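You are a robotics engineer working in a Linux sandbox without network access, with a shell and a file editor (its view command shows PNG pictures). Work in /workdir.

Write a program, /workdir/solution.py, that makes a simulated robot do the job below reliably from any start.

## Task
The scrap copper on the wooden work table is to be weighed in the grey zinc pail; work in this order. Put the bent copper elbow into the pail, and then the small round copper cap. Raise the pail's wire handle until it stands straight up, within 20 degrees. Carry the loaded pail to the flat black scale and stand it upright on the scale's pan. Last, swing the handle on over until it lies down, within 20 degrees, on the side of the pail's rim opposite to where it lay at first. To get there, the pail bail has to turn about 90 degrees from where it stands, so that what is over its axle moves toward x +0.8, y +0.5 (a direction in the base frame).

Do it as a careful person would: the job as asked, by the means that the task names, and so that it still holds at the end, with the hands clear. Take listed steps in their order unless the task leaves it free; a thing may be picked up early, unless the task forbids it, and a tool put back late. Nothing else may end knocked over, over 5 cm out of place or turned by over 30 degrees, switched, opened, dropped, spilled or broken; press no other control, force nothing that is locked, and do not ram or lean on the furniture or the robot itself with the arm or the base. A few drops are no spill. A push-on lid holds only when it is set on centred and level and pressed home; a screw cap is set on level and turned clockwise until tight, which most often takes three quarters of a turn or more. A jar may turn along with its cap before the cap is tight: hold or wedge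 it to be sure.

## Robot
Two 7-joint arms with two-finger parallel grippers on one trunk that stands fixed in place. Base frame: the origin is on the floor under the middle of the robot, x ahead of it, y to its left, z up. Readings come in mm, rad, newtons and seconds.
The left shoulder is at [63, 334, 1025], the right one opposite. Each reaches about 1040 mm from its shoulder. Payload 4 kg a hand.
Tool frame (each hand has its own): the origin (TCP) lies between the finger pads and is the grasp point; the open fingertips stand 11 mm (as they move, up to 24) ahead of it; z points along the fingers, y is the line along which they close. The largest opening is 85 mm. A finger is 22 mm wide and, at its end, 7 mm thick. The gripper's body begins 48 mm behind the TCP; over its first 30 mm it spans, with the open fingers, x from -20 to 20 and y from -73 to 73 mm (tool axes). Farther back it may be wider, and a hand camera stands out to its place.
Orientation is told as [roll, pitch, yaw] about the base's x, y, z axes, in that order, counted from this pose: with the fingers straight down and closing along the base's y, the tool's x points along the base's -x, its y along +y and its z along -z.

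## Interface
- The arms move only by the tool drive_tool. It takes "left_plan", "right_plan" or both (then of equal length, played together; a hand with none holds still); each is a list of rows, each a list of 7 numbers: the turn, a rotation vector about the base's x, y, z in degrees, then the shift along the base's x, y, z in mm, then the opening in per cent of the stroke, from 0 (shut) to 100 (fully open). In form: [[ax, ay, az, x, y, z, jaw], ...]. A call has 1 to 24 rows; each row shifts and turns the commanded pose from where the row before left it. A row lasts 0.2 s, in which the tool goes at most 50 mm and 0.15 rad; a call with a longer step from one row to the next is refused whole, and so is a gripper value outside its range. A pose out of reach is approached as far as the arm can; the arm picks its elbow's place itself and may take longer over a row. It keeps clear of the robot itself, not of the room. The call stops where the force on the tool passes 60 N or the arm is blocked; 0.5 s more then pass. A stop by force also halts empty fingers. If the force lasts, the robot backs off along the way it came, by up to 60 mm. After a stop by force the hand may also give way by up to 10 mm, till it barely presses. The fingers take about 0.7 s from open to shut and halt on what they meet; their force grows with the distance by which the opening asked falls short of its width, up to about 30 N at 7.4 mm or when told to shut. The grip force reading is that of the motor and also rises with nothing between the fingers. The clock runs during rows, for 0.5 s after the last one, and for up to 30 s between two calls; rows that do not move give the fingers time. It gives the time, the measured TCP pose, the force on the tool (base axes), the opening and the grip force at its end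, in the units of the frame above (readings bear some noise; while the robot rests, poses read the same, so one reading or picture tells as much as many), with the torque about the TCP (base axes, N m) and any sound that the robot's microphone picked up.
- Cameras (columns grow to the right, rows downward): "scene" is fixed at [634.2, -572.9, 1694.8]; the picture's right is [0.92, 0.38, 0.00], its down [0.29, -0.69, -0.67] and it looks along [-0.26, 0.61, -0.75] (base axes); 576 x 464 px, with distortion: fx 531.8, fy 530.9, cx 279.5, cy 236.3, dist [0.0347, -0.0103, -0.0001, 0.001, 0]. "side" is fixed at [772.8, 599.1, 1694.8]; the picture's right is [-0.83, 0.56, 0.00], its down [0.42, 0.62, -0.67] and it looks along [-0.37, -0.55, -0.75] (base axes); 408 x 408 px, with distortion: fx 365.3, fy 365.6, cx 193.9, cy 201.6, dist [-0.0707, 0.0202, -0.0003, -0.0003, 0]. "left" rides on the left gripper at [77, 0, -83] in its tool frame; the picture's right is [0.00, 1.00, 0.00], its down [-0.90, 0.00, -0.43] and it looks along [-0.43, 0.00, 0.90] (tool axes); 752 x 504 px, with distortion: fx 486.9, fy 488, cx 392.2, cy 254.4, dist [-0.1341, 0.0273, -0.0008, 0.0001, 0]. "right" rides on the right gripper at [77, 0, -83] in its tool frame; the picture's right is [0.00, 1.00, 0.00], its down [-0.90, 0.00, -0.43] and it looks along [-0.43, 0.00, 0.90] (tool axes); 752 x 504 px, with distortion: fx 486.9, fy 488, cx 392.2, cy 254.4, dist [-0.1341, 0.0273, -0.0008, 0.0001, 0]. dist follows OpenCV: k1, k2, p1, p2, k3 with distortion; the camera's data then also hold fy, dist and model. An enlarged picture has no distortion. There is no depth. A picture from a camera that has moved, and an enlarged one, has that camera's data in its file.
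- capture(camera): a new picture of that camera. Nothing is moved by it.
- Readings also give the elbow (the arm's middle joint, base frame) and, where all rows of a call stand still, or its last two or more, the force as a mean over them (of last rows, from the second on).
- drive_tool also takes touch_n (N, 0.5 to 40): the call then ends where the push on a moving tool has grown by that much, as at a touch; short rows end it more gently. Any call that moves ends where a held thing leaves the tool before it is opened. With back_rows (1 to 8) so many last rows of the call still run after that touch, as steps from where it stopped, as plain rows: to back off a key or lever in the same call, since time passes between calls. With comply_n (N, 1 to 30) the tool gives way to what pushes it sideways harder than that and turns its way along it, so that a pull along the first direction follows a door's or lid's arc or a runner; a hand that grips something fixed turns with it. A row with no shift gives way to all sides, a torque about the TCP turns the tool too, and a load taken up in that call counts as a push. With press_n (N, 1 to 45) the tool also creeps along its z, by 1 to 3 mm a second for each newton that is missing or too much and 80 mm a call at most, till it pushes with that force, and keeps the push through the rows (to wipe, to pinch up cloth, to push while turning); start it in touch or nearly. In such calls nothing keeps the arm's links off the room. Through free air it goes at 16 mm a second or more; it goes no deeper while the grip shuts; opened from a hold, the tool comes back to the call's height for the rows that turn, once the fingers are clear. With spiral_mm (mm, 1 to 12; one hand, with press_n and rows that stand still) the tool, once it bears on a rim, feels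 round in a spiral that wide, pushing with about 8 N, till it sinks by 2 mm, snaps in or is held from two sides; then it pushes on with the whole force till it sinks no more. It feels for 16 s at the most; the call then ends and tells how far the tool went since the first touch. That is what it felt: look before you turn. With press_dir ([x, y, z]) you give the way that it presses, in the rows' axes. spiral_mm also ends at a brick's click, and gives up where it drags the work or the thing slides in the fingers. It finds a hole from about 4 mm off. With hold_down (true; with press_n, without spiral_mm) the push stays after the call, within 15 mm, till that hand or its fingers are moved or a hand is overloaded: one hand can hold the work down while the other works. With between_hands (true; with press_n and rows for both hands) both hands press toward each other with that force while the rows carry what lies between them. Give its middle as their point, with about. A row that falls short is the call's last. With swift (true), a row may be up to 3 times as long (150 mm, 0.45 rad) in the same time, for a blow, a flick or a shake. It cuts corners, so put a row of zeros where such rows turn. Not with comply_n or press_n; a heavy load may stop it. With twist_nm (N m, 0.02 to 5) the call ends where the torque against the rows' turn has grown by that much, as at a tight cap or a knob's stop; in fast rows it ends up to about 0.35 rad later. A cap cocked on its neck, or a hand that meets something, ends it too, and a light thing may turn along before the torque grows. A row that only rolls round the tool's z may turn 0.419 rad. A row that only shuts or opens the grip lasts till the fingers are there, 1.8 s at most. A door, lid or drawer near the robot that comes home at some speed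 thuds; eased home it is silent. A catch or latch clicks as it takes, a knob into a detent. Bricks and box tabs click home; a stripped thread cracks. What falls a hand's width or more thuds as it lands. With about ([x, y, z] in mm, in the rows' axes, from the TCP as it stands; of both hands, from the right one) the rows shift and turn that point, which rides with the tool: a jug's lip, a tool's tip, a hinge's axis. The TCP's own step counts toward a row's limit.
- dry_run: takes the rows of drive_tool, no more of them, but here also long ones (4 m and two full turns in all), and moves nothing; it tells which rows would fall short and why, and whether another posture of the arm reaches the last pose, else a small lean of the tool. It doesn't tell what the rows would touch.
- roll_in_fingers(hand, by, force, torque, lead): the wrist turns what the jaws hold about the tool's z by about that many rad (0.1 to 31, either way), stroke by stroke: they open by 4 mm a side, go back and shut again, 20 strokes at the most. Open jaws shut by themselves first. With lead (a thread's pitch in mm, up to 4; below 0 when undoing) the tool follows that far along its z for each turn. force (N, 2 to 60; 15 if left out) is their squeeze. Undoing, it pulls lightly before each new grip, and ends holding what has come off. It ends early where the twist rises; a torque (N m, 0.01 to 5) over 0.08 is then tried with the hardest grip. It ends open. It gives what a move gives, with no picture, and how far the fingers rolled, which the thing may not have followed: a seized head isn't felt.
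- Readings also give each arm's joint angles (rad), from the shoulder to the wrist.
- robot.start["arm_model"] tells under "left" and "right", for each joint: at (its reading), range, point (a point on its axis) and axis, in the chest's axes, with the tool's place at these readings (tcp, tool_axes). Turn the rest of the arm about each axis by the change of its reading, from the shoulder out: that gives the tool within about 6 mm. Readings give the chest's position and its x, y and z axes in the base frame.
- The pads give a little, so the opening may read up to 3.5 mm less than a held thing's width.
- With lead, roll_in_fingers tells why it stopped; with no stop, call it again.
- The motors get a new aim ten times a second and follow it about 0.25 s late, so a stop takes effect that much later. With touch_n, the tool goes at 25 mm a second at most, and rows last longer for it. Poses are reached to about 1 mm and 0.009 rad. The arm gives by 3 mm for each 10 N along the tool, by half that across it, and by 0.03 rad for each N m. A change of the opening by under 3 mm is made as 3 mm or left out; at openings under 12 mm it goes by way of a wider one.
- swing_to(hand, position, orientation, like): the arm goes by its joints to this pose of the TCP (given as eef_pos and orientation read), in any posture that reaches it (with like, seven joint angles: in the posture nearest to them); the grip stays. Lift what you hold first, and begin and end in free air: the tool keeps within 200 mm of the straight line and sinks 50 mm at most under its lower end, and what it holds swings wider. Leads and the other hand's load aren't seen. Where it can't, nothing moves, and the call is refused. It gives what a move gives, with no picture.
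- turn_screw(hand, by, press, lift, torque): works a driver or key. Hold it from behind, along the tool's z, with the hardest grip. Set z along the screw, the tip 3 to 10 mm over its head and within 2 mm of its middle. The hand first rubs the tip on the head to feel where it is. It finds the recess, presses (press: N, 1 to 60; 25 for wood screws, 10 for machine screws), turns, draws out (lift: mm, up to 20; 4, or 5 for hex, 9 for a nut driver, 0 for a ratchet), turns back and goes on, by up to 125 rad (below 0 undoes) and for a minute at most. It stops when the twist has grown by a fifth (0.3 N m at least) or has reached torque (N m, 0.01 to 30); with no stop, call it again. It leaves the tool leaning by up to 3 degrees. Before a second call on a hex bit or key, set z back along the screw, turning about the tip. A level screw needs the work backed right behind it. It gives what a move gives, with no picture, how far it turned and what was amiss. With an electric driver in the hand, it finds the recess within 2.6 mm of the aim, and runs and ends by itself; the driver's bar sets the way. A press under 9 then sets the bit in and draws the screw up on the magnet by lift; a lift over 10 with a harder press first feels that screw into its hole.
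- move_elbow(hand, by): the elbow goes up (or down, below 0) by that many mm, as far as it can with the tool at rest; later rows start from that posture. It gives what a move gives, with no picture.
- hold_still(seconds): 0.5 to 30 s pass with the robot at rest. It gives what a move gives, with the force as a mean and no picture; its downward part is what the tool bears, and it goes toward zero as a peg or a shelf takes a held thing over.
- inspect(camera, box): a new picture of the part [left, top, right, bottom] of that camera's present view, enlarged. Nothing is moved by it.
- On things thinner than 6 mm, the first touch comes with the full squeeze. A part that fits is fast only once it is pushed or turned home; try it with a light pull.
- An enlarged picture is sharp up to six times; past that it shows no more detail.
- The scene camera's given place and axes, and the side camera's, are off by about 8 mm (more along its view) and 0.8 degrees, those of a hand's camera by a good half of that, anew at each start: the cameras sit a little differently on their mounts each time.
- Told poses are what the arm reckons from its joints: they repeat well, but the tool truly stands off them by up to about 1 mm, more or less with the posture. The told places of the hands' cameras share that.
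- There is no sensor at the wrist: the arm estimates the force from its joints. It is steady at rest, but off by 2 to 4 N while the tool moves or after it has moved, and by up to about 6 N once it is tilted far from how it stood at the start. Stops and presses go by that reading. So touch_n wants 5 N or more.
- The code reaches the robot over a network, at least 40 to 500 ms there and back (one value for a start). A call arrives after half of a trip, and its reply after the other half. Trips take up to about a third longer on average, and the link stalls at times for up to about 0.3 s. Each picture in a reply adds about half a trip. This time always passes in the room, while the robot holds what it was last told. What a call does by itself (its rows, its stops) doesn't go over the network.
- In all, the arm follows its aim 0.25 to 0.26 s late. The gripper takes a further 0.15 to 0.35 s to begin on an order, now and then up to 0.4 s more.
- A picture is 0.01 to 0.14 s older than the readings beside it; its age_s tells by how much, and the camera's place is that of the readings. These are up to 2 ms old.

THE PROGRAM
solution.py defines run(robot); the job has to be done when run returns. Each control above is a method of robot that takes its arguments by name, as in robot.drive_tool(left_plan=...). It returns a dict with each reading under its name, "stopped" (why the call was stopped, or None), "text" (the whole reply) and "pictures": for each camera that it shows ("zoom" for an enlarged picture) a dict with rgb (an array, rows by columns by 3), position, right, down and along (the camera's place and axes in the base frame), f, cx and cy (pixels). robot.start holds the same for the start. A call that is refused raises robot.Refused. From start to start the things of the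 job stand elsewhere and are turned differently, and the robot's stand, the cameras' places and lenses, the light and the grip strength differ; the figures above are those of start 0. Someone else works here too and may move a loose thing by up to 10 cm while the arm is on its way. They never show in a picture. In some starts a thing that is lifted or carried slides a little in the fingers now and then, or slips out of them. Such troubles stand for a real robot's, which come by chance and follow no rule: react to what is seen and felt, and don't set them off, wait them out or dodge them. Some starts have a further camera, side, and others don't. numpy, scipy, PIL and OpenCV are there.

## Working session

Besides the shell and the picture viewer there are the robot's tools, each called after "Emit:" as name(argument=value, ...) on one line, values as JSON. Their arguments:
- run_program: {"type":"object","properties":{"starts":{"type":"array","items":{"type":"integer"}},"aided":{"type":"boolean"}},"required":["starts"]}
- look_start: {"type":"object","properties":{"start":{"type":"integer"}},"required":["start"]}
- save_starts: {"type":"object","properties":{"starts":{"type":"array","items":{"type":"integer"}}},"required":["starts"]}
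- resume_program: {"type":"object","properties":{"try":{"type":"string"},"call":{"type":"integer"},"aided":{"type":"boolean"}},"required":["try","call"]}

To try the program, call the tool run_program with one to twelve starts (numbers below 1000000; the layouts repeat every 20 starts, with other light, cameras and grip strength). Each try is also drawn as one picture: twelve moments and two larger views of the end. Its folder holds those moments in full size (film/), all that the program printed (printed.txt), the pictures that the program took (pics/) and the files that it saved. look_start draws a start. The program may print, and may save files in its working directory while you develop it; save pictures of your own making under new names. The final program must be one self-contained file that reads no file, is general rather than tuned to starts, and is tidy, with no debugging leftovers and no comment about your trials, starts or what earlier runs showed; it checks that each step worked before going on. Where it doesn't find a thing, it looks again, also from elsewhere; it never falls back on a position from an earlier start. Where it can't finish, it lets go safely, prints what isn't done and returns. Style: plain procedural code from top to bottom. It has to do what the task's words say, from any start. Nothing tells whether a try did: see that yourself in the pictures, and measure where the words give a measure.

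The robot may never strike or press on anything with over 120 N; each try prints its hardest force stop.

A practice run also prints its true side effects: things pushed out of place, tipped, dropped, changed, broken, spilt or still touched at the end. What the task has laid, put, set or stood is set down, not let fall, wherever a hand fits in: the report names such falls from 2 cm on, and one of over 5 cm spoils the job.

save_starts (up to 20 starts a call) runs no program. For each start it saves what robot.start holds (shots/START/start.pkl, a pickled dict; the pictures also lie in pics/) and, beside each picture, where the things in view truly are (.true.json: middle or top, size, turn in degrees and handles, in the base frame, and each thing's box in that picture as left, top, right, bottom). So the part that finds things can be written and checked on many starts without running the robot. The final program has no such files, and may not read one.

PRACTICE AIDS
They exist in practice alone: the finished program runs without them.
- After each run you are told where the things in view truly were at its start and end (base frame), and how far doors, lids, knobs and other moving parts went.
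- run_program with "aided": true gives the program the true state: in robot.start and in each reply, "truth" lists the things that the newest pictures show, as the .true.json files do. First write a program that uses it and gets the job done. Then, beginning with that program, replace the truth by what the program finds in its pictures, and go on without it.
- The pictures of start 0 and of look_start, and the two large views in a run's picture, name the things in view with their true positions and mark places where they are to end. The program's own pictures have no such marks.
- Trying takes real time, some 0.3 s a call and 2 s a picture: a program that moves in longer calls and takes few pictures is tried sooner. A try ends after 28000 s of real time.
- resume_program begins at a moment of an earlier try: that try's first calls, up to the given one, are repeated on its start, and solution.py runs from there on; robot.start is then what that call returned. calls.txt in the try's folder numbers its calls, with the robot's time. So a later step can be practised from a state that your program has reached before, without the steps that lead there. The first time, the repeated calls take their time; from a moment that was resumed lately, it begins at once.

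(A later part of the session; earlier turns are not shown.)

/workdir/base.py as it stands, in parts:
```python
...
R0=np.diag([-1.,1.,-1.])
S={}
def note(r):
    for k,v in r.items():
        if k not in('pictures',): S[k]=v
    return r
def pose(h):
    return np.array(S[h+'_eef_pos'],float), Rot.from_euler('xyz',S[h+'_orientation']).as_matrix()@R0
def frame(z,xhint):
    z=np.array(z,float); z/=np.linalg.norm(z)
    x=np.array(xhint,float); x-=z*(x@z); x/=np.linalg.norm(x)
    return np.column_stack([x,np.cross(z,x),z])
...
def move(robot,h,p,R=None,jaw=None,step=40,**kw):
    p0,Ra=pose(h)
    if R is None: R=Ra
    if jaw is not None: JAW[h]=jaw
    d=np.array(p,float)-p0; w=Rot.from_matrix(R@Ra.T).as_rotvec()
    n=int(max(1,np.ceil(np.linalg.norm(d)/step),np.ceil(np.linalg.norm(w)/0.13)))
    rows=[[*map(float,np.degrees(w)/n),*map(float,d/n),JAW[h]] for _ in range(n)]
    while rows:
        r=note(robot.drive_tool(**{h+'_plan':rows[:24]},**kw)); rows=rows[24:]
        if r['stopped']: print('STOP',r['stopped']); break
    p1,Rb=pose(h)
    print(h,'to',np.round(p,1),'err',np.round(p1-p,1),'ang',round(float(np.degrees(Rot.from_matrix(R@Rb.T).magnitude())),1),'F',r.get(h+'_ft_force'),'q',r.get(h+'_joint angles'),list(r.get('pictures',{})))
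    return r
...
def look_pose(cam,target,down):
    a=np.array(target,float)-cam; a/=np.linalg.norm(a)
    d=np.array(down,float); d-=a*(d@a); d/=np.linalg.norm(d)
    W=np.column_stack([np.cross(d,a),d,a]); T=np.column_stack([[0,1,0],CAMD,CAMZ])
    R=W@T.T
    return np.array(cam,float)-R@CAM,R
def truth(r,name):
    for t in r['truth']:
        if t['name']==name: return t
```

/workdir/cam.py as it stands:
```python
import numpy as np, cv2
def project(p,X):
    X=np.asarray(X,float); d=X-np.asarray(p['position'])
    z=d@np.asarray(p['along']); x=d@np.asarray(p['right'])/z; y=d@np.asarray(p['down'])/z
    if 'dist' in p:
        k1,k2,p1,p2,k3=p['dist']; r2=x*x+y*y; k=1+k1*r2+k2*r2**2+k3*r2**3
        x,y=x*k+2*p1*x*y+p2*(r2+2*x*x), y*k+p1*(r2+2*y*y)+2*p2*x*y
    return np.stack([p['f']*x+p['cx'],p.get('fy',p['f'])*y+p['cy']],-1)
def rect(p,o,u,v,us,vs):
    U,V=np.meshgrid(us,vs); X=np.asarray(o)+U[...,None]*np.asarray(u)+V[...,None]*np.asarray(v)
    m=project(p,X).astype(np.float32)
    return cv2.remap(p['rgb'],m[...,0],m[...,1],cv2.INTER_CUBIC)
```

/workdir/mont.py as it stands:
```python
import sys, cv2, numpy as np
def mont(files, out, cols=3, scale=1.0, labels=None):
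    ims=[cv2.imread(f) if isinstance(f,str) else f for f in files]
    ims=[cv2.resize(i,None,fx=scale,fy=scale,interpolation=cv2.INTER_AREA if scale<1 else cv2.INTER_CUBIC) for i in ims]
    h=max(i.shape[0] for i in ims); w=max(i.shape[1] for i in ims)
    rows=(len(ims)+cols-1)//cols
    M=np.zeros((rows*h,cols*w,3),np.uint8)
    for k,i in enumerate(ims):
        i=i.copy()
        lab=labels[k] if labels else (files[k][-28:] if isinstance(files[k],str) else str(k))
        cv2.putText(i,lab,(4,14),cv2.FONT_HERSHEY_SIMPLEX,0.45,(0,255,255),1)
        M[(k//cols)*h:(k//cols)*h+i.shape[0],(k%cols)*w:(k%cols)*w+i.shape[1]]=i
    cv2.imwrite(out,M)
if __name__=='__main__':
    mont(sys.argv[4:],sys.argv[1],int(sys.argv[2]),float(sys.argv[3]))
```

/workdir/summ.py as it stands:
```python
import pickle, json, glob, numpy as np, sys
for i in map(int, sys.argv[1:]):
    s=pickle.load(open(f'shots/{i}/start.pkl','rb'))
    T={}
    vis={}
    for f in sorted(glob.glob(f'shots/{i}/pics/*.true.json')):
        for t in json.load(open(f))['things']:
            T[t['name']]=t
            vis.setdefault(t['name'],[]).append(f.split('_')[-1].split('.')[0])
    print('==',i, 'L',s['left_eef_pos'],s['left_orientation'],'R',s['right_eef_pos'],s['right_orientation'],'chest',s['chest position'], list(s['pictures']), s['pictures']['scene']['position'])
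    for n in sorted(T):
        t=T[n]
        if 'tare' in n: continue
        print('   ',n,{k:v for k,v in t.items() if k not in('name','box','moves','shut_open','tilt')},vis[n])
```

View /workdir/view/a.png

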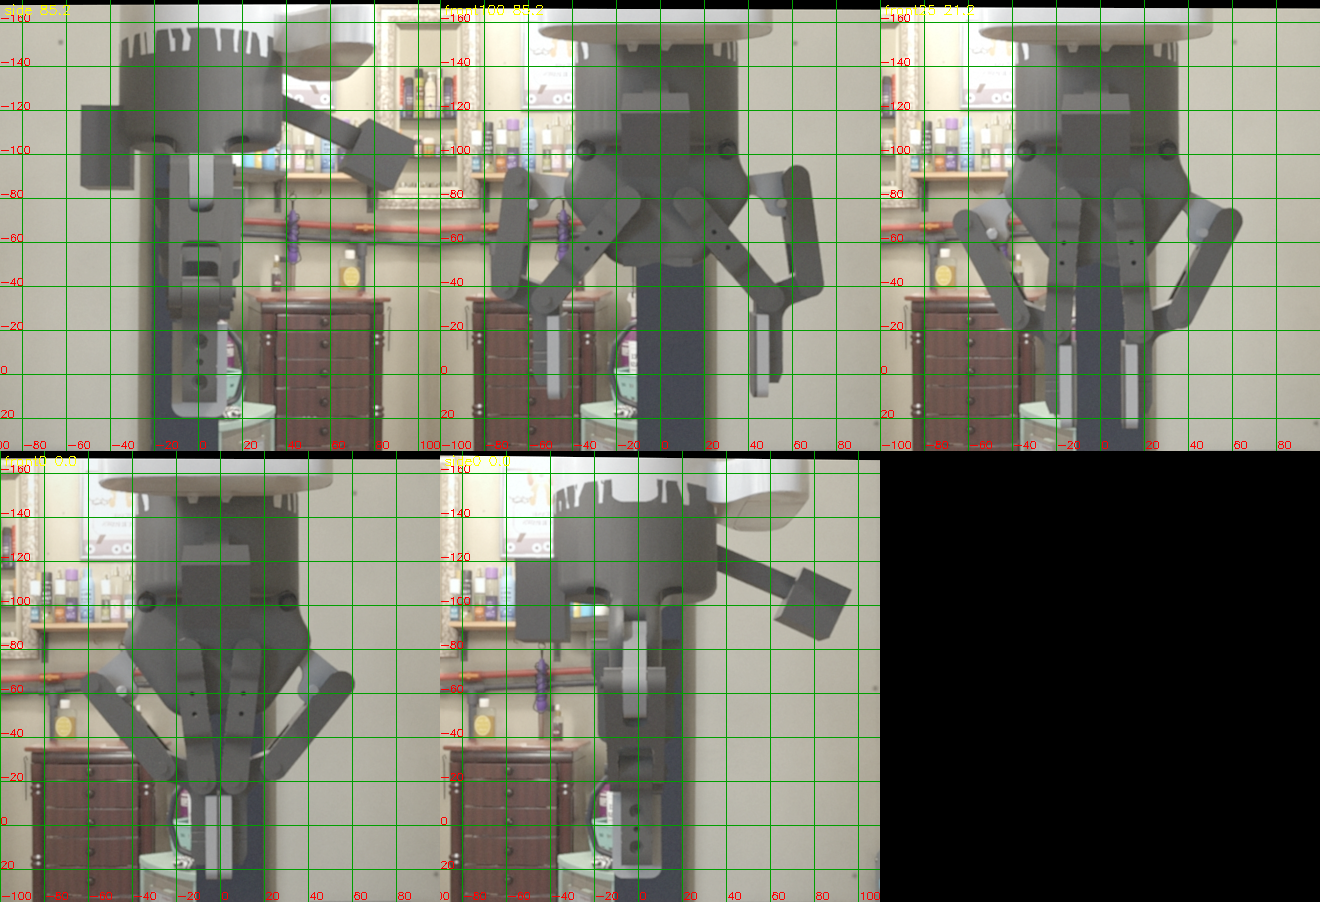

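```bash
cd /workdir
cat > ex3.py <<'E'
LOG=[]
def shot(robot,cam,name,box=None):
    r=robot.capture(camera=cam) if box is None else robot.inspect(camera=cam,box=box)
    p=r['pictures'][cam if box is None else 'zoom']
    LOG.append(dict(name=name,pic=p,left=pose('left'),right=pose('right'),w=S['right_grip_width'],truth=r['truth']))
    b=truth(r,'pail bail'); q=truth(r,'zinc pail')
    if b: print('   ',name,b['now'],b['handles'],q['centre'],q['yaw'],q['tilt'])
def run(robot):
    note(robot.start)
    b=truth(robot.start,'pail bail'); c=np.array(b['pivot']); a=np.array(b['handles'][0])-c; a/=np.linalg.norm(a); up=np.array([0,0,1.])
    be=np.radians(40)
    R=frame(-a*np.cos(be)-up*np.sin(be),up)
    move(robot,'right',[341,-159,1226],Rot.from_euler('z',-90,degrees=True).as_matrix()@R0,jaw=0)
    def at(r,z): return c+a*r+up*z-R@np.array([11,0,24.])
    move(robot,'right',at(130,80),R)
    move(robot,'left',*look_pose(c+np.array([-250,330,60]),c+a*60,[0,0,1]))
    move(robot,'right',at(115,-14),R)
    shot(robot,'right','pre')
    move(robot,'right',at(89,-14),R,step=10)
    shot(robot,'right','under'); shot(robot,'left','under')
    for th in (10,20,30,45,60,80):
        t=np.radians(th)
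        move(robot,'right',at(97*np.cos(t)-6,97*np.sin(t)-9),R,step=6)
        shot(robot,'right','th%d'%th)
        if th in (20,45,80):
            move(robot,'right',at(97*np.cos(t)+15,97*np.sin(t)-12),R,step=10)
            robot.hold_still(seconds=3)
            shot(robot,'left','free%d'%th)
            move(robot,'right',at(97*np.cos(t)-6,97*np.sin(t)-12),R,step=10)
    pickle.dump(LOG,open('log.pkl','wb'))
E
cat base.py ex3.py > solution.py
```

```text
(no output)
```

Emit:
run_program(starts=[0], aided=true)

```text
start 0: the program ran to its end; ended at 40 s after 32 calls; force stops 0; side effects: none; picture: runs/004_start0/film.png
truly, at the start (base frame, mm): copper elbow middle [466.0, 270.0, 869.0], turned 144.0 degrees; zinc pail middle [579.0, -210.0, 930.0], turned 122.0 degrees; pipe cap middle [548.0, 402.0, 867.0], turned 22.0 degrees; pail bail middle [528.0, -243.0, 986.0], turned to -0.0 degrees (shut 0.0, open 180.0); kitchen scale pan top [638.0, 20.0, 878.0], turned -90.0 degrees; kitchen scale tare button middle [534.0, -35.0, 879.0], slid to -0.0 (shut 0.0, open 2.0); kitchen scale middle [620.0, 20.0, 869.0], turned -90.0 degrees; thread tape middle [510.0, 330.0, 867.0], turned 6.0 degrees
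truly, at the end (base frame, mm): copper elbow middle [466.0, 270.0, 869.0], turned 144.0 degrees; zinc pail middle [579.0, -210.0, 930.0], turned 122.0 degrees; pipe cap middle [548.0, 402.0, 867.0], turned 22.0 degrees; pail bail middle [528.0, -243.0, 986.0], turned to -0.0 degrees (shut 0.0, open 180.0); kitchen scale pan top [638.0, 20.0, 878.0], turned -90.0 degrees; kitchen scale tare button middle [534.0, -35.0, 879.0], slid to -0.0 (shut 0.0, open 2.0); kitchen scale middle [620.0, 20.0, 869.0], turned -90.0 degrees; main water valve middle [826.0, -400.0, 1160.0], turned to 90.0 degrees (shut 0.0, open 90.0); thread tape middle [510.0, 330.0, 867.0], turned 6.0 degrees; drip jug middle [712.0, 207.0, 915.0], turned -160.0 degrees; spin button middle [630.0, 380.0, 948.0], slid to -0.0 (shut 0.0, open 3.0)
truly, parts that move: pail bail turns from 0 (shut) to 180 (open) degrees: -0 at the start, -0 to 19.6 on the way, -0 at the end; kitchen scale tare button slides from 0 (shut) to 2 (open) mm: -0 at the start, -0 to -0 on the way, -0 at the end; spin button slides from 0 (shut) to 3 (open) mm: -0 at the start, -0 to -0 on the way, -0 at the end; main water valve turns from 0 (shut) to 90 (open) degrees: 90 at the start, 90 to 90 on the way, 90 at the end
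.6 -0.4] ang 0.3 F [-1.9, 0.2, -0.2] q [0.609, 0.208, 1.065, 2.445, -1.632, 0.853, 2.314] []
    under -0.0 [[497.0, -262.0, 986.0]] [579.0, -210.0, 930.0] 122.0 0
    under -0.0 [[497.0, -262.0, 986.0]] [579.0, -210.0, 930.0] 122.0 0
right to [ 481.9 -271.6 1000.8] err [-0.3  0.1  0.7] ang 0.2 F [-1.4, 1.0, -0.9] q [0.665, 0.099, 1.059, 2.403, -1.52, 0.745, 2.175] []
    th10 9.5 [[498.0, -261.0, 1002.0]] [579.0, -210.0, 930.0] 122.0 0
right to [ 485.6 -269.2 1017.2] err [-0.4  0.5  0.2] ang 0.5 F [-1.7, 1.1, -1.0] q [0.689, 0.045, 1.042, 2.368, -1.449, 0.7, 2.084] []
    th20 19.5 [[502.0, -259.0, 1019.0]] [579.0, -210.0, 930.0] 122.0 0
right to [ 467.9 -280.5 1014.2] err [ 0.3 -0.4 -0.4] ang 0.3 F [0.2, 1.2, -1.1] q [0.667, 0.002, 1.056, 2.409, -1.419, 0.688, 2.107] []
    free20 -0.0 [[497.0, -262.0, 986.0]] [579.0, -210.0, 930.0] 122.0 0
right to [ 485.6 -269.2 1014.2] err [ 0.2  0.2 -0.6] ang 0.4 F [-2.0, -1.0, -0.4] q [0.686, 0.052, 1.031, 2.367, -1.445, 0.686, 2.066] []
right to [ 491.6 -265.4 1032.5] err [0.1 0.1 0.2] ang 0.1 F [-1.4, 0.2, -0.5] q [0.712, -0.003, 1.002, 2.325, -1.358, 0.632, 1.944] []
    th30 -0.0 [[497.0, -262.0, 986.0]] [579.0, -210.0, 930.0] 122.0 0
right to [ 504.6 -257.2 1052.6] err [-0.   0.5  0.1] ang 0.4 F [-0.6, 1.6, -1.0] q [0.74, -0.03, 0.955, 2.257, -1.246, 0.581, 1.778] []
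    th45 -0.0 [[497.0, -262.0, 986.0]] [579.0, -210.0, 930.0] 122.0 0
right to [ 486.9 -268.4 1049.6] err [-0.  -0.6 -0.2] ang 0.2 F [0.0, 0.7, 0.6] q [0.714, -0.077, 0.967, 2.297, -1.216, 0.586, 1.798] []
    free45 -0.0 [[497.0, -262.0, 986.0]] [579.0, -210.0, 930.0] 122.0 0
right to [ 504.6 -257.2 1049.6] err [0.2 0.2 0.1] ang 0.2 F [-1.2, 0.2, 0.6] q [0.726, -0.016, 0.96, 2.258, -1.269, 0.606, 1.803] []
right to [ 521.6 -246.4 1068. ] err [ 0.7 -0.1  1. ] ang 0.3 F [-1.3, -0.4, 0.8] q [0.745, -0.01, 0.923, 2.175, -1.157, 0.593, 1.627] []
    th60 -0.0 [[497.0, -262.0, 986.0]] [579.0, -210.0, 930.0] 122.0 0
right to [ 548.3 -229.4 1079.5] err [-1.1 -0.5 -0.1] ang 0.5 F [-1.4, 0.5, -0.1] q [0.759, 0.044, 0.899, 2.103, -1.164, 0.595, 1.573] []
    th80 -0.0 [[497.0, -262.0, 986.0]] [579.0, -210.0, 930.0] 122.0 0
right to [ 530.6 -240.7 1076.5] err [ 0.1  0.1 -0.4] ang 0.5 F [-0.8, 0.4, 0.5] q [0.749, -0.005, 0.901, 2.15, -1.148, 0.578, 1.585] []
    free80 -0.0 [[497.0, -262.0, 986.0]] [579.0, -210.0, 930.0] 122.0 0
right to [ 548.3 -229.4 1076.5] err [0.5 0.  0.2] ang 0.2 F [-2.3, 0.5, 0.3] q [0.744, 0.058, 0.895, 2.103, -1.196, 0.609, 1.595] []
```

```bash
cd /workdir; python3 - <<'E'
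s=open('ex3.py').read()
i=s.index("    move(robot,'right',at(115,-14)")
s=s[:i]+'''    def arc(th,dr=-6,dz=-9):
        t=np.radians(th); return at(97*np.cos(t)+dr,97*np.sin(t)+dz)
    for top in (40,55,65,72,80,90):
        now=truth(robot.capture(camera='right'),'pail bail')['now']
        if now<5:
            move(robot,'right',at(125,60),R)
            move(robot,'right',at(115,-14),R)
            move(robot,'right',at(89,-14),R,step=10)
        for th in list(range(int(now)+10,top,15))+[top]:
            move(robot,'right',arc(th),R,step=6)
        shot(robot,'right','th%d'%top)
        move(robot,'right',arc(top,20,-9),R,step=10)
        shot(robot,'right','just%d'%top)
        robot.hold_still(seconds=5)
        shot(robot,'left','free%d'%top)
    pickle.dump(LOG,open('log.pkl','wb'))
'''
open('ex4.py','w').write(s)
E
sed -i "s/^    print(h,'to'/    if VERB or np.abs(p1-p).max()>3: print(h,'to'/; s/^S={}/S={}; VERB=False/" base.py; cat base.py ex4.py > solution.py
```

```text
(no output)
```

Emit:
run_program(starts=[0], aided=true)

```text
start 0: the program ran to its end; ended at 109 s after 81 calls; force stops 0; side effects: none; picture: runs/005_start0/film.png
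truly, at the start (base frame, mm): copper elbow middle [466.0, 270.0, 869.0], turned 144.0 degrees; zinc pail middle [579.0, -210.0, 930.0], turned 122.0 degrees; pipe cap middle [548.0, 402.0, 867.0], turned 22.0 degrees; pail bail middle [528.0, -243.0, 986.0], turned to -0.0 degrees (shut 0.0, open 180.0); kitchen scale pan top [638.0, 20.0, 878.0], turned -90.0 degrees; kitchen scale tare button middle [534.0, -35.0, 879.0], slid to -0.0 (shut 0.0, open 2.0); kitchen scale middle [620.0, 20.0, 869.0], turned -90.0 degrees; thread tape middle [510.0, 330.0, 867.0], turned 6.0 degrees
truly, at the end (base frame, mm): copper elbow middle [466.0, 270.0, 869.0], turned 144.0 degrees; zinc pail middle [609.0, -192.0, 930.0], turned 122.0 degrees; pipe cap middle [548.0, 402.0, 867.0], turned 22.0 degrees; pail bail middle [557.0, -224.0, 986.0], turned to -0.0 degrees (shut 0.0, open 180.0); kitchen scale pan top [638.0, 20.0, 878.0], turned -90.0 degrees; kitchen scale tare button middle [534.0, -35.0, 879.0], slid to -0.0 (shut 0.0, open 2.0); kitchen scale middle [620.0, 20.0, 869.0], turned -90.0 degrees; main water valve middle [826.0, -400.0, 1160.0], turned to 90.0 degrees (shut 0.0, open 90.0); thread tape middle [510.0, 330.0, 867.0], turned 6.0 degrees; drip jug middle [712.0, 207.0, 915.0], turned -160.0 degrees; spin button middle [630.0, 380.0, 948.0], slid to -0.0 (shut 0.0, open 3.0)
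truly, parts that move: pail bail turns from 0 (shut) to 180 (open) degrees: -0 at the start, -0 to 64.7 on the way, -0 at the end; kitchen scale tare button slides from 0 (shut) to 2 (open) mm: -0 at the start, -0 to -0 on the way, -0 at the end; spin button slides from 0 (shut) to 3 (open) mm: -0 at the start, -0 to -0 on the way, -0 at the end; main water valve turns from 0 (shut) to 90 (open) degrees: 90 at the start, 90 to 90 on the way, 90 at the end
    th40 39.5 [[516.0, -250.0, 1048.0]] [579.0, -210.0, 930.0] 122.0 0
    just40 -0.0 [[497.0, -262.0, 986.0]] [579.0, -210.0, 930.0] 122.0 0
    free40 -0.0 [[497.0, -262.0, 986.0]] [579.0, -210.0, 930.0] 122.0 0
    th55 54.6 [[532.0, -240.0, 1065.0]] [579.0, -210.0, 930.0] 122.0 0
    just55 -0.0 [[497.0, -262.0, 986.0]] [579.0, -210.0, 930.0] 122.0 0
    free55 -0.0 [[497.0, -262.0, 986.0]] [579.0, -210.0, 930.0] 122.0 0
    th65 64.7 [[544.0, -232.0, 1074.0]] [579.0, -210.0, 930.0] 122.0 0
    just65 49.0 [[525.0, -244.0, 1060.0]] [579.0, -210.0, 930.0] 122.0 0
    free65 49.0 [[525.0, -244.0, 1060.0]] [579.0, -210.0, 930.0] 122.0 0
    th72 45.8 [[551.0, -228.0, 1056.0]] [609.0, -192.0, 930.0] 122.0 0
    just72 -0.0 [[527.0, -243.0, 986.0]] [609.0, -192.0, 930.0] 122.0 0
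    free72 -0.0 [[527.0, -243.0, 986.0]] [609.0, -192.0, 930.0] 122.0 0
    th80 -0.0 [[527.0, -243.0, 986.0]] [609.0, -192.0, 930.0] 122.0 0
    just80 -0.0 [[527.0, -243.0, 986.0]] [609.0, -192.0, 930.0] 122.0 0
    free80 -0.0 [[527.0, -243.0, 986.0]] [609.0, -192.0, 930.0] 122.0 0
    th90 -0.0 [[527.0, -243.0, 986.0]] [609.0, -192.0, 930.0] 122.0 0
    just90 -0.0 [[527.0, -243.0, 986.0]] [609.0, -192.0, 930.0] 122.0 0
    free90 -0.0 [[527.0, -243.0, 986.0]] [609.0, -192.0, 930.0] 122.0 0
```

```bash
cd /workdir; python3 - <<'E'
s=open('ex3.py').read()
i=s.index("    move(robot,'right',at(115,-14)")
s=s[:i]+'''    def arc(th,dr=-6,dz=-9):
        t=np.radians(th); return at(97*np.cos(t)+dr,97*np.sin(t)+dz)
    move(robot,'right',at(115,-14),R)
    move(robot,'right',at(89,-14),R,step=10)
    for th in (10,25,40,55,65): move(robot,'right',arc(th),R,step=6)
    shot(robot,'right','th65')
    for th in (70,74,78,82,86,90,94,98,102,106,110):
        move(robot,'right',arc(th),R,step=3)
        shot(robot,'right','th%d'%th)
        move(robot,'right',arc(th-6),R,step=3)
        robot.hold_still(seconds=2)
        shot(robot,'right','  back%d'%th)
    pickle.dump(LOG,open('log.pkl','wb'))
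'''
open('ex4.py','w').write(s)
E
cat base.py ex4.py > solution.py
```

```text
(no output)
```

Emit:
run_program(starts=[0], aided=true)

```text
start 0: the program ran to its end; ended at 84 s after 66 calls; force stops 0; side effects: none; picture: runs/006_start0/film.png
truly, at the start (base frame, mm): copper elbow middle [466.0, 270.0, 869.0], turned 144.0 degrees; zinc pail middle [579.0, -210.0, 930.0], turned 122.0 degrees; pipe cap middle [548.0, 402.0, 867.0], turned 22.0 degrees; pail bail middle [528.0, -243.0, 986.0], turned to -0.0 degrees (shut 0.0, open 180.0); kitchen scale pan top [638.0, 20.0, 878.0], turned -90.0 degrees; kitchen scale tare button middle [534.0, -35.0, 879.0], slid to -0.0 (shut 0.0, open 2.0); kitchen scale middle [620.0, 20.0, 869.0], turned -90.0 degrees; thread tape middle [510.0, 330.0, 867.0], turned 6.0 degrees
truly, at the end (base frame, mm): copper elbow middle [466.0, 270.0, 869.0], turned 144.0 degrees; zinc pail middle [579.0, -210.0, 930.0], turned 122.0 degrees; pipe cap middle [548.0, 402.0, 867.0], turned 22.0 degrees; pail bail middle [631.0, -177.0, 986.0], turned to 180.0 degrees (shut 0.0, open 180.0); kitchen scale pan top [638.0, 20.0, 878.0], turned -90.0 degrees; kitchen scale tare button middle [534.0, -35.0, 879.0], slid to -0.0 (shut 0.0, open 2.0); kitchen scale middle [620.0, 20.0, 869.0], turned -90.0 degrees; thread tape middle [510.0, 330.0, 867.0], turned 6.0 degrees; drip jug middle [712.0, 207.0, 915.0], turned -160.0 degrees; spin button middle [630.0, 380.0, 948.0], slid to -0.0 (shut 0.0, open 3.0)
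truly, parts that move: pail bail turns from 0 (shut) to 180 (open) degrees: -0 at the start, -0 to 180 on the way, 180 at the end; kitchen scale tare button slides from 0 (shut) to 2 (open) mm: -0 at the start, -0 to -0 on the way, -0 at the end; spin button slides from 0 (shut) to 3 (open) mm: -0 at the start, -0 to -0 on the way, -0 at the end
    th65 64.4 [[544.0, -232.0, 1074.0]] [579.0, -210.0, 930.0] 122.0 0
    th70 70.0 [[551.0, -228.0, 1078.0]] [579.0, -210.0, 930.0] 122.0 0
      back70 70.0 [[551.0, -228.0, 1078.0]] [579.0, -210.0, 930.0] 122.0 0
    th74 73.3 [[555.0, -225.0, 1079.0]] [579.0, -210.0, 930.0] 122.0 0
      back74 73.3 [[555.0, -225.0, 1079.0]] [579.0, -210.0, 930.0] 122.0 0
    th78 77.8 [[562.0, -221.0, 1081.0]] [579.0, -210.0, 930.0] 122.0 0
      back78 77.8 [[562.0, -221.0, 1081.0]] [579.0, -210.0, 930.0] 122.0 0
    th82 81.6 [[567.0, -218.0, 1082.0]] [579.0, -210.0, 930.0] 122.0 0
      back82 81.7 [[567.0, -218.0, 1082.0]] [579.0, -210.0, 930.0] 122.0 0
    th86 85.7 [[573.0, -214.0, 1083.0]] [579.0, -210.0, 930.0] 122.0 0
      back86 85.7 [[573.0, -214.0, 1083.0]] [579.0, -210.0, 930.0] 122.0 0
    th90 91.1 [[581.0, -209.0, 1083.0]] [579.0, -210.0, 930.0] 122.0 0
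      back90 91.1 [[581.0, -209.0, 1083.0]] [579.0, -210.0, 930.0] 122.0 0
    th94 93.9 [[585.0, -206.0, 1083.0]] [579.0, -210.0, 930.0] 122.0 0
      back94 93.9 [[585.0, -206.0, 1083.0]] [579.0, -210.0, 930.0] 122.0 0
    th98 97.3 [[589.0, -203.0, 1083.0]] [579.0, -210.0, 930.0] 122.0 0
      back98 97.4 [[590.0, -203.0, 1083.0]] [579.0, -210.0, 930.0] 122.0 0
    th102 101.8 [[596.0, -199.0, 1081.0]] [579.0, -210.0, 930.0] 122.0 0
      back102 101.8 [[596.0, -199.0, 1081.0]] [579.0, -210.0, 930.0] 122.0 0
    th106 106.0 [[602.0, -196.0, 1080.0]] [579.0, -210.0, 930.0] 122.0 0
      back106 105.8 [[601.0, -196.0, 1080.0]] [579.0, -210.0, 930.0] 122.0 0
    th110 111.7 [[609.0, -191.0, 1077.0]] [579.0, -210.0, 930.0] 122.0 0
      back110 180.0 [[661.0, -158.0, 986.0]] [579.0, -210.0, 930.0] 122.0 0
```

```bash
cd /workdir
python3 - <<'E'
import pickle,cv2,numpy as np
from cam import *
from mont import mont
from scipy.spatial.transform import Rotation as Rot
ims=[];labs=[]
for i in (0,1,3,5,8,12):
    s=pickle.load(open(f'shots/{i}/start.pkl','rb'))
    for h in ('right',):
        p=s['pictures'][h]; t=np.array(s[h+'_eef_pos']); R=Rot.from_euler('xyz',s[h+'_orientation']).as_matrix()@np.diag([-1.,1,-1])
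        print(i,h,p['rgb'].shape,p['f'],p['cx'],p['cy'],np.round(R.T@(p['position']-t),1),np.round(R.T@p['along'],4),s[h+'_grip_width'])
        im=p['rgb'][...,::-1].copy()
        im=cv2.resize((255*(im/255.)**0.7).astype(np.uint8),None,fx=2,fy=2,interpolation=cv2.INTER_CUBIC)
        for sg in(-1,1):
            for x in(-11,11):
              for y in (42.6,49.6):
                for z in(-27,11):
                    u=project(p,t+R@[x,sg*y,z])*2+0.5
                    cv2.circle(im,tuple(int(v) for v in u),2,(0,0,255),-1)
        ims.append(np.hstack([im[620:,180:540],im[620:,1100:1460]]));labs.append(str(i))
mont(ims,'view/a.png',2,1.0,labs)
E
```

```text
0 right (504, 752, 3) 486.9 392.2 254.4 [ 77.1   0.  -82.2] [-0.4304 -0.0012  0.9027] 85.2
1 right (504, 752, 3) 486.9 392.2 254.4 [ 77.2   0.1 -82.1] [-0.4306  0.001   0.9025] 85.1
3 right (504, 752, 3) 486.9 392.2 254.4 [ 77.   -0.2 -82.2] [-4.299e-01 -3.000e-04  9.029e-01] 85.2
5 right (504, 752, 3) 486.9 392.2 254.4 [ 76.7   0.1 -82.1] [-4.309e-01 -9.000e-04  9.024e-01] 85.1
8 right (504, 752, 3) 486.9 392.2 254.4 [ 77.    0.  -82.6] [-0.4303 -0.0024  0.9027] 85.1
12 right (504, 752, 3) 486.9 392.2 254.4 [ 77.    0.2 -82.2] [-0.4297  0.0013  0.903 ] 85.2
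```

View /workdir/view/a.png

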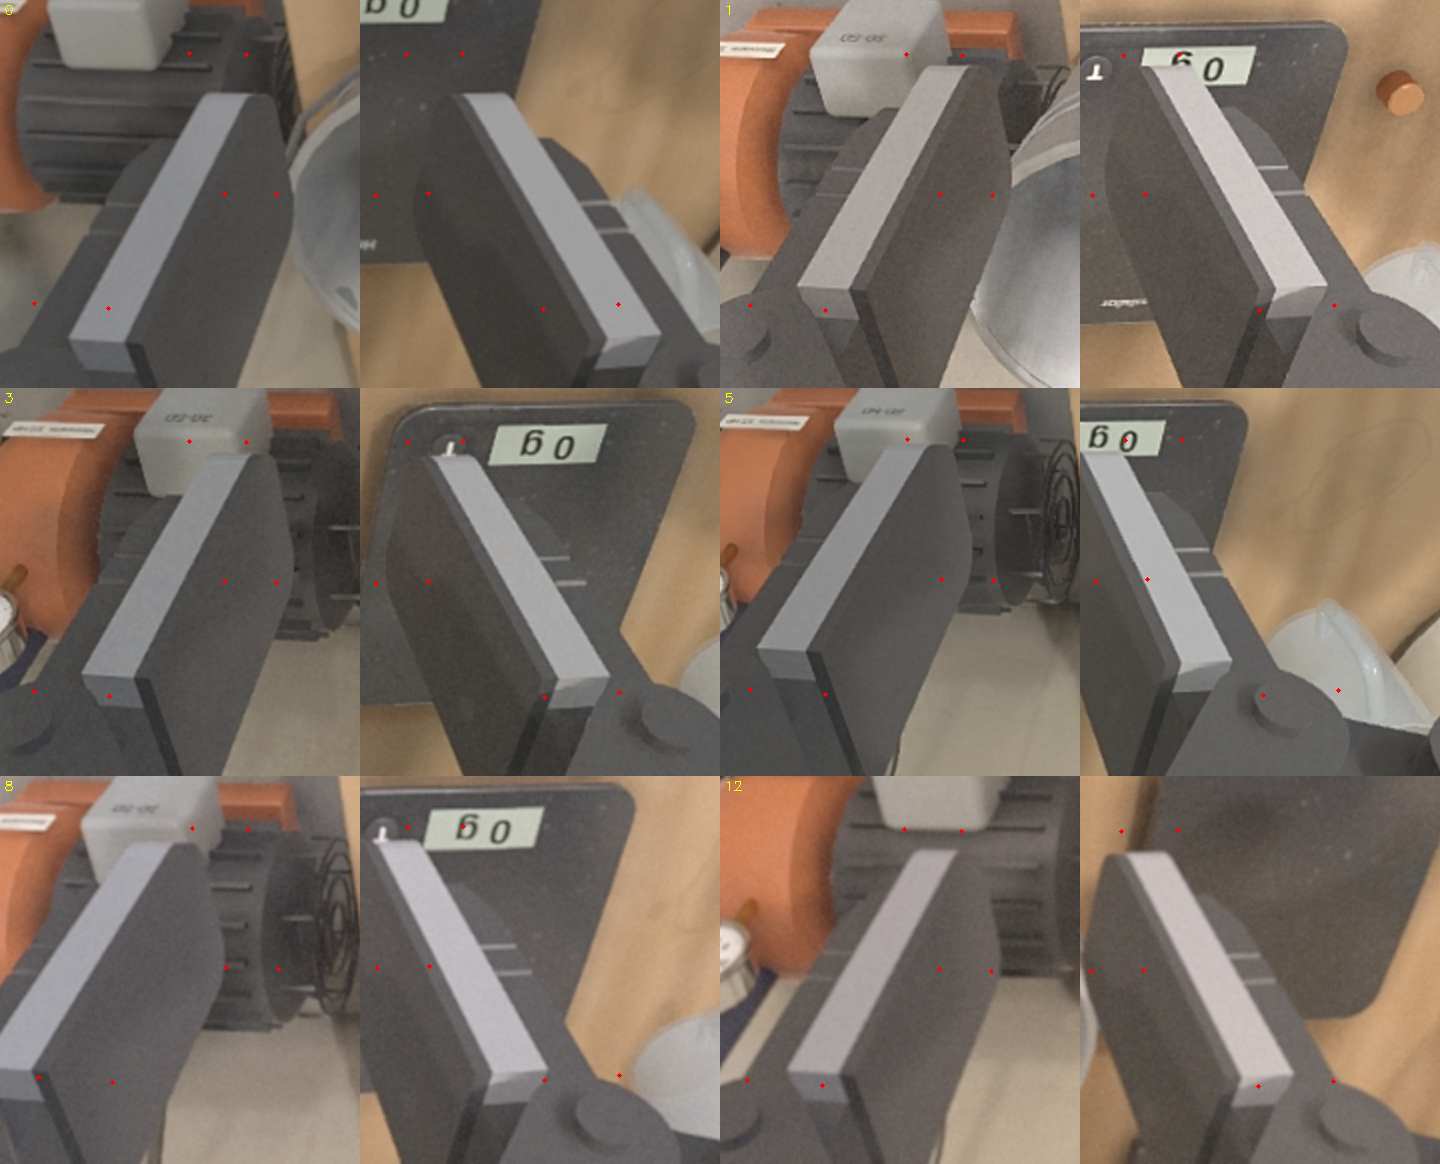

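Emit:
save_starts(starts=[20,21,22,23,24,25,26,27,28,29,30,31,32,33,34,35,36,37,38,39])

```text
shots/20: start.pkl, pics/000_scene.true.json, pics/000_right.true.json, pics/000_left.true.json, pics/000_side.true.json
shots/21: start.pkl, pics/000_scene.true.json, pics/000_right.true.json, pics/000_left.true.json, pics/000_side.true.json
shots/22: start.pkl, pics/000_scene.true.json, pics/000_right.true.json, pics/000_left.true.json, pics/000_side.true.json
shots/23: start.pkl, pics/000_scene.true.json, pics/000_right.true.json, pics/000_left.true.json, pics/000_side.true.json
shots/24: start.pkl, pics/000_scene.true.json, pics/000_right.true.json, pics/000_left.true.json, pics/000_side.true.json
shots/25: start.pkl, pics/000_scene.true.json, pics/000_right.true.json, pics/000_left.true.json, pics/000_side.true.json
shots/26: start.pkl, pics/000_scene.true.json, pics/000_right.true.json, pics/000_left.true.json, pics/000_side.true.json
shots/27: start.pkl, pics/000_scene.true.json, pics/000_right.true.json, pics/000_left.true.json, pics/000_side.true.json
shots/28: start.pkl, pics/000_scene.true.json, pics/000_right.true.json, pics/000_left.true.json, pics/000_side.true.json
shots/29: start.pkl, pics/000_scene.true.json, pics/000_right.true.json, pics/000_left.true.json, pics/000_side.true.json
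shots/30: start.pkl, pics/000_scene.true.json, pics/000_right.true.json, pics/000_left.true.json, pics/000_side.true.json
shots/31: start.pkl, pics/000_scene.true.json, pics/000_right.true.json, pics/000_left.true.json, pics/000_side.true.json
shots/32: start.pkl, pics/000_scene.true.json, pics/000_right.true.json, pics/000_left.true.json, pics/000_side.true.json
shots/33: start.pkl, pics/000_scene.true.json, pics/000_right.true.json, pics/000_left.true.json, pics/000_side.true.json
shots/34: start.pkl, pics/000_scene.true.json, pics/000_right.true.json, pics/000_left.true.json, pics/000_side.true.json
shots/35: start.pkl, pics/000_scene.true.json, pics/000_right.true.json, pics/000_left.true.json, pics/000_side.true.json
shots/36: start.pkl, pics/000_scene.true.json, pics/000_right.true.json, pics/000_left.true.json, pics/000_side.true.json
shots/37: start.pkl, pics/000_scene.true.json, pics/000_right.true.json, pics/000_left.true.json, pics/000_side.true.json
shots/38: start.pkl, pics/000_scene.true.json, pics/000_right.true.json, pics/000_left.true.json, pics/000_side.true.json
shots/39: start.pkl, pics/000_scene.true.json, pics/000_right.true.json, pics/000_left.true.json, pics/000_side.true.json
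```

```bash
cd /workdir; python3 summ.py 20 21 28 | cut -c1-200; python3 - <<'E'
import pickle,numpy as np
for i in range(0,40,3):
    s=pickle.load(open(f'shots/{i}/start.pkl','rb'))
    print(i,[(c,p['rgb'].shape[:2],p['f']) for c,p in s['pictures'].items()],s['pictures']['left']['dist'][:2])
E
```

```text
== 20 L [349.4, 139.8, 1194.8] [0.0, 0.0, -0.002] R [338.7, -162.5, 1194.2] [0.0, 0.0, 0.0] chest [0.0, -0.0, 1024.9] ['scene', 'right', 'left', 'side'] [ 389.6  785.8 1553.8]
    copper elbow {'centre': [466.0, 270.0, 869.0], 'size': [34.0, 34.0, 19.0], 'yaw': 144.0, 'foot_top_z': [859.0, 879.0]} ['left', 'right', 'scene', 'side']
    kitchen scale {'centre': [620.0, 20.0, 869.0], 'size': [170.0, 220.0, 18.0], 'yaw': -90.0, 'foot_top_z': [860.0, 878.0]} ['left', 'right', 'scene', 'side']
    kitchen scale pan {'top': [638.0, 20.0, 878.0], 'size': [146.0, 140.0], 'yaw': -90.0} ['left', 'right', 'scene', 'side']
    pail bail {'centre': [527.0, -243.0, 986.0], 'handles': [[497.0, -262.0, 986.0]], 'axis': [-0.54, 0.84, 0.0], 'pivot': [579.0, -210.0, 986.0], 'now': -0.0} ['left', 'right', 'scene', 'side']
    pipe cap {'centre': [548.0, 402.0, 867.0], 'size': [22.0, 22.0, 15.0], 'yaw': 22.0, 'foot_top_z': [860.0, 875.0]} ['left', 'right', 'scene', 'side']
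    spin button {'centre': [631.0, 380.0, 948.0], 'handles': [[627.0, 380.0, 948.0]], 'axis': [1.0, 0.0, 0.0], 'now': -0.0} ['left', 'right', 'scene', 'side']
    thread tape {'centre': [510.0, 330.0, 867.0], 'size': [41.0, 41.0, 14.0], 'yaw': 6.0, 'foot_top_z': [860.0, 874.0]} ['left', 'right', 'scene', 'side']
    zinc pail {'centre': [579.0, -210.0, 930.0], 'size': [180.0, 175.0, 140.0], 'yaw': 122.0, 'foot_top_z': [860.0, 1000.0]} ['left', 'right', 'scene', 'side']
== 21 L [360.8, 106.8, 1194.5] [0.0, 0.0, -0.002] R [382.7, -255.3, 1194.4] [0.0, -0.002, 0.0] chest [-0.1, 0.2, 1024.9] ['scene', 'right', 'left', 'side'] [ 860.2 -452.2 1715.3]
    copper elbow {'centre': [552.0, 270.0, 869.0], 'size': [34.0, 34.0, 19.0], 'yaw': -124.0, 'foot_top_z': [859.0, 879.0]} ['left', 'right', 'scene', 'side']
    filter flush valve {'centre': [826.0, -204.0, 1210.0], 'handles': [[824.0, -188.0, 1210.0]], 'axis': [-1.0, 0.0, 0.0], 'pivot': [860.0, -230.0, 1210.0], 'now': 0.0} ['left', 'right', 'scene', 'sid
    kitchen scale {'centre': [620.0, 20.0, 869.0], 'size': [170.0, 220.0, 18.0], 'yaw': -90.0, 'foot_top_z': [860.0, 878.0]} ['left', 'right', 'scene', 'side']
    kitchen scale pan {'top': [638.0, 20.0, 878.0], 'size': [146.0, 140.0], 'yaw': -90.0} ['left', 'right', 'scene', 'side']
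    pail bail {'centre': [551.0, -205.0, 986.0], 'handles': [[543.0, -170.0, 986.0]], 'axis': [0.97, 0.22, 0.0], 'pivot': [565.0, -264.0, 986.0], 'now': -0.0} ['left', 'right', 'scene', 'side']
    pipe cap {'centre': [564.0, 152.0, 867.0], 'size': [22.0, 22.0, 15.0], 'yaw': -45.0, 'foot_top_z': [860.0, 875.0]} ['left', 'right', 'scene', 'side']
    thread tape {'centre': [510.0, 330.0, 867.0], 'size': [41.0, 41.0, 14.0], 'yaw': 6.0, 'foot_top_z': [860.0, 874.0]} ['left', 'right', 'scene', 'side']
    zinc pail {'centre': [565.0, -264.0, 930.0], 'size': [180.0, 175.0, 140.0], 'yaw': 13.0, 'foot_top_z': [860.0, 1000.0]} ['left', 'right', 'scene', 'side']
== 28 L [466.3, 576.0, 1194.4] [0.0, 0.0, 0.0] R [381.8, -255.8, 1194.7] [0.0, -0.002, 0.0] chest [0.0, 0.0, 1024.9] ['scene', 'right', 'left', 'side'] [ 595.   779.7 1729.8]
    copper elbow {'centre': [646.0, 250.0, 869.0], 'size': [34.0, 34.0, 19.0], 'yaw': -163.0, 'foot_top_z': [859.0, 879.0]} ['left', 'right', 'scene', 'side']
    kitchen scale pan {'top': [688.0, -30.0, 878.0], 'size': [146.0, 140.0], 'yaw': -90.0} ['left', 'right', 'scene', 'side']
    pail bail {'centre': [584.0, -309.0, 986.0], 'handles': [[583.0, -345.0, 986.0]], 'axis': [-1.0, 0.03, 0.0], 'pivot': [586.0, -248.0, 986.0], 'now': -0.0} ['left', 'right', 'scene', 'side']
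    pipe cap {'centre': [642.0, 166.0, 867.0], 'size': [22.0, 22.0, 15.0], 'yaw': 88.0, 'foot_top_z': [860.0, 875.0]} ['left', 'right', 'scene', 'side']
    spin button {'centre': [681.0, 330.0, 948.0], 'handles': [[677.0, 330.0, 948.0]], 'axis': [1.0, 0.0, 0.0], 'now': -0.0} ['left', 'right', 'scene', 'side']
    spin dryer lid {'centre': [830.0, 370.0, 1207.0], 'handles': [[686.0, 370.0, 1207.0]], 'axis': [0.0, 1.0, 0.0], 'pivot': [966.0, 370.0, 1203.0], 'now': -0.0} ['left', 'right', 'scene', 'side']
    zinc pail {'centre': [586.0, -248.0, 930.0], 'size': [180.0, 175.0, 140.0], 'yaw': 178.0, 'foot_top_z': [860.0, 1000.0]} ['left', 'right', 'scene', 'side']
0 [('scene', (464, 576), 531.8), ('right', (504, 752), 486.9), ('left', (504, 752), 486.9), ('side', (408, 408), 365.3)] [-0.1341  0.0273]
3 [('scene', (464, 576), 463.5), ('right', (504, 752), 486.9), ('left', (504, 752), 486.9), ('side', (408, 408), 428.4)] [-0.1341  0.0273]
6 [('scene', (464, 576), 539.8), ('right', (504, 752), 486.9), ('left', (504, 752), 486.9), ('side', (408, 408), 489.4)] [-0.1341  0.0273]
9 [('scene', (464, 576), 421.5), ('right', (504, 752), 486.9), ('left', (504, 752), 486.9), ('side', (408, 408), 451.0)] [-0.1341  0.0273]
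12 [('scene', (464, 576), 454.9), ('right', (504, 752), 486.9), ('left', (504, 752), 486.9), ('side', (408, 408), 528.6)] [-0.1341  0.0273]
15 [('scene', (464, 576), 539.1), ('right', (504, 752), 486.9), ('left', (504, 752), 486.9), ('side', (408, 408), 381.8)] [-0.1341  0.0273]
18 [('scene', (464, 576), 425.4), ('right', (504, 752), 486.9), ('left', (504, 752), 486.9), ('side', (408, 408), 436.5)] [-0.1341  0.0273]
21 [('scene', (464, 576), 543.9), ('right', (504, 752), 486.9), ('left', (504, 752), 486.9), ('side', (408, 408), 377.8)] [-0.1341  0.0273]
24 [('scene', (464, 576), 433.5), ('right', (504, 752), 486.9), ('left', (504, 752), 486.9), ('side', (408, 408), 484.1)] [-0.1341  0.0273]
27 [('scene', (464, 576), 514.3), ('right', (504, 752), 486.9), ('left', (504, 752), 486.9), ('side', (408, 408), 351.9)] [-0.1341  0.0273]
30 [('scene', (464, 576), 444.3), ('right', (504, 752), 486.9), ('left', (504, 752), 486.9), ('side', (408, 408), 421.7)] [-0.1341  0.0273]
33 [('scene', (464, 576), 562.4), ('right', (504, 752), 486.9), ('left', (504, 752), 486.9), ('side', (408, 408), 389.6)] [-0.1341  0.0273]
36 [('scene', (464, 576), 408.7), ('right', (504, 752), 486.9), ('left', (504, 752), 486.9), ('side', (408, 408), 431.5)] [-0.1341  0.0273]
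39 [('scene', (464, 576), 456.5), ('right', (504, 752), 486.9), ('left', (504, 752), 486.9), ('side', (408, 408), 513.7)] [-0.1341  0.0273]
```

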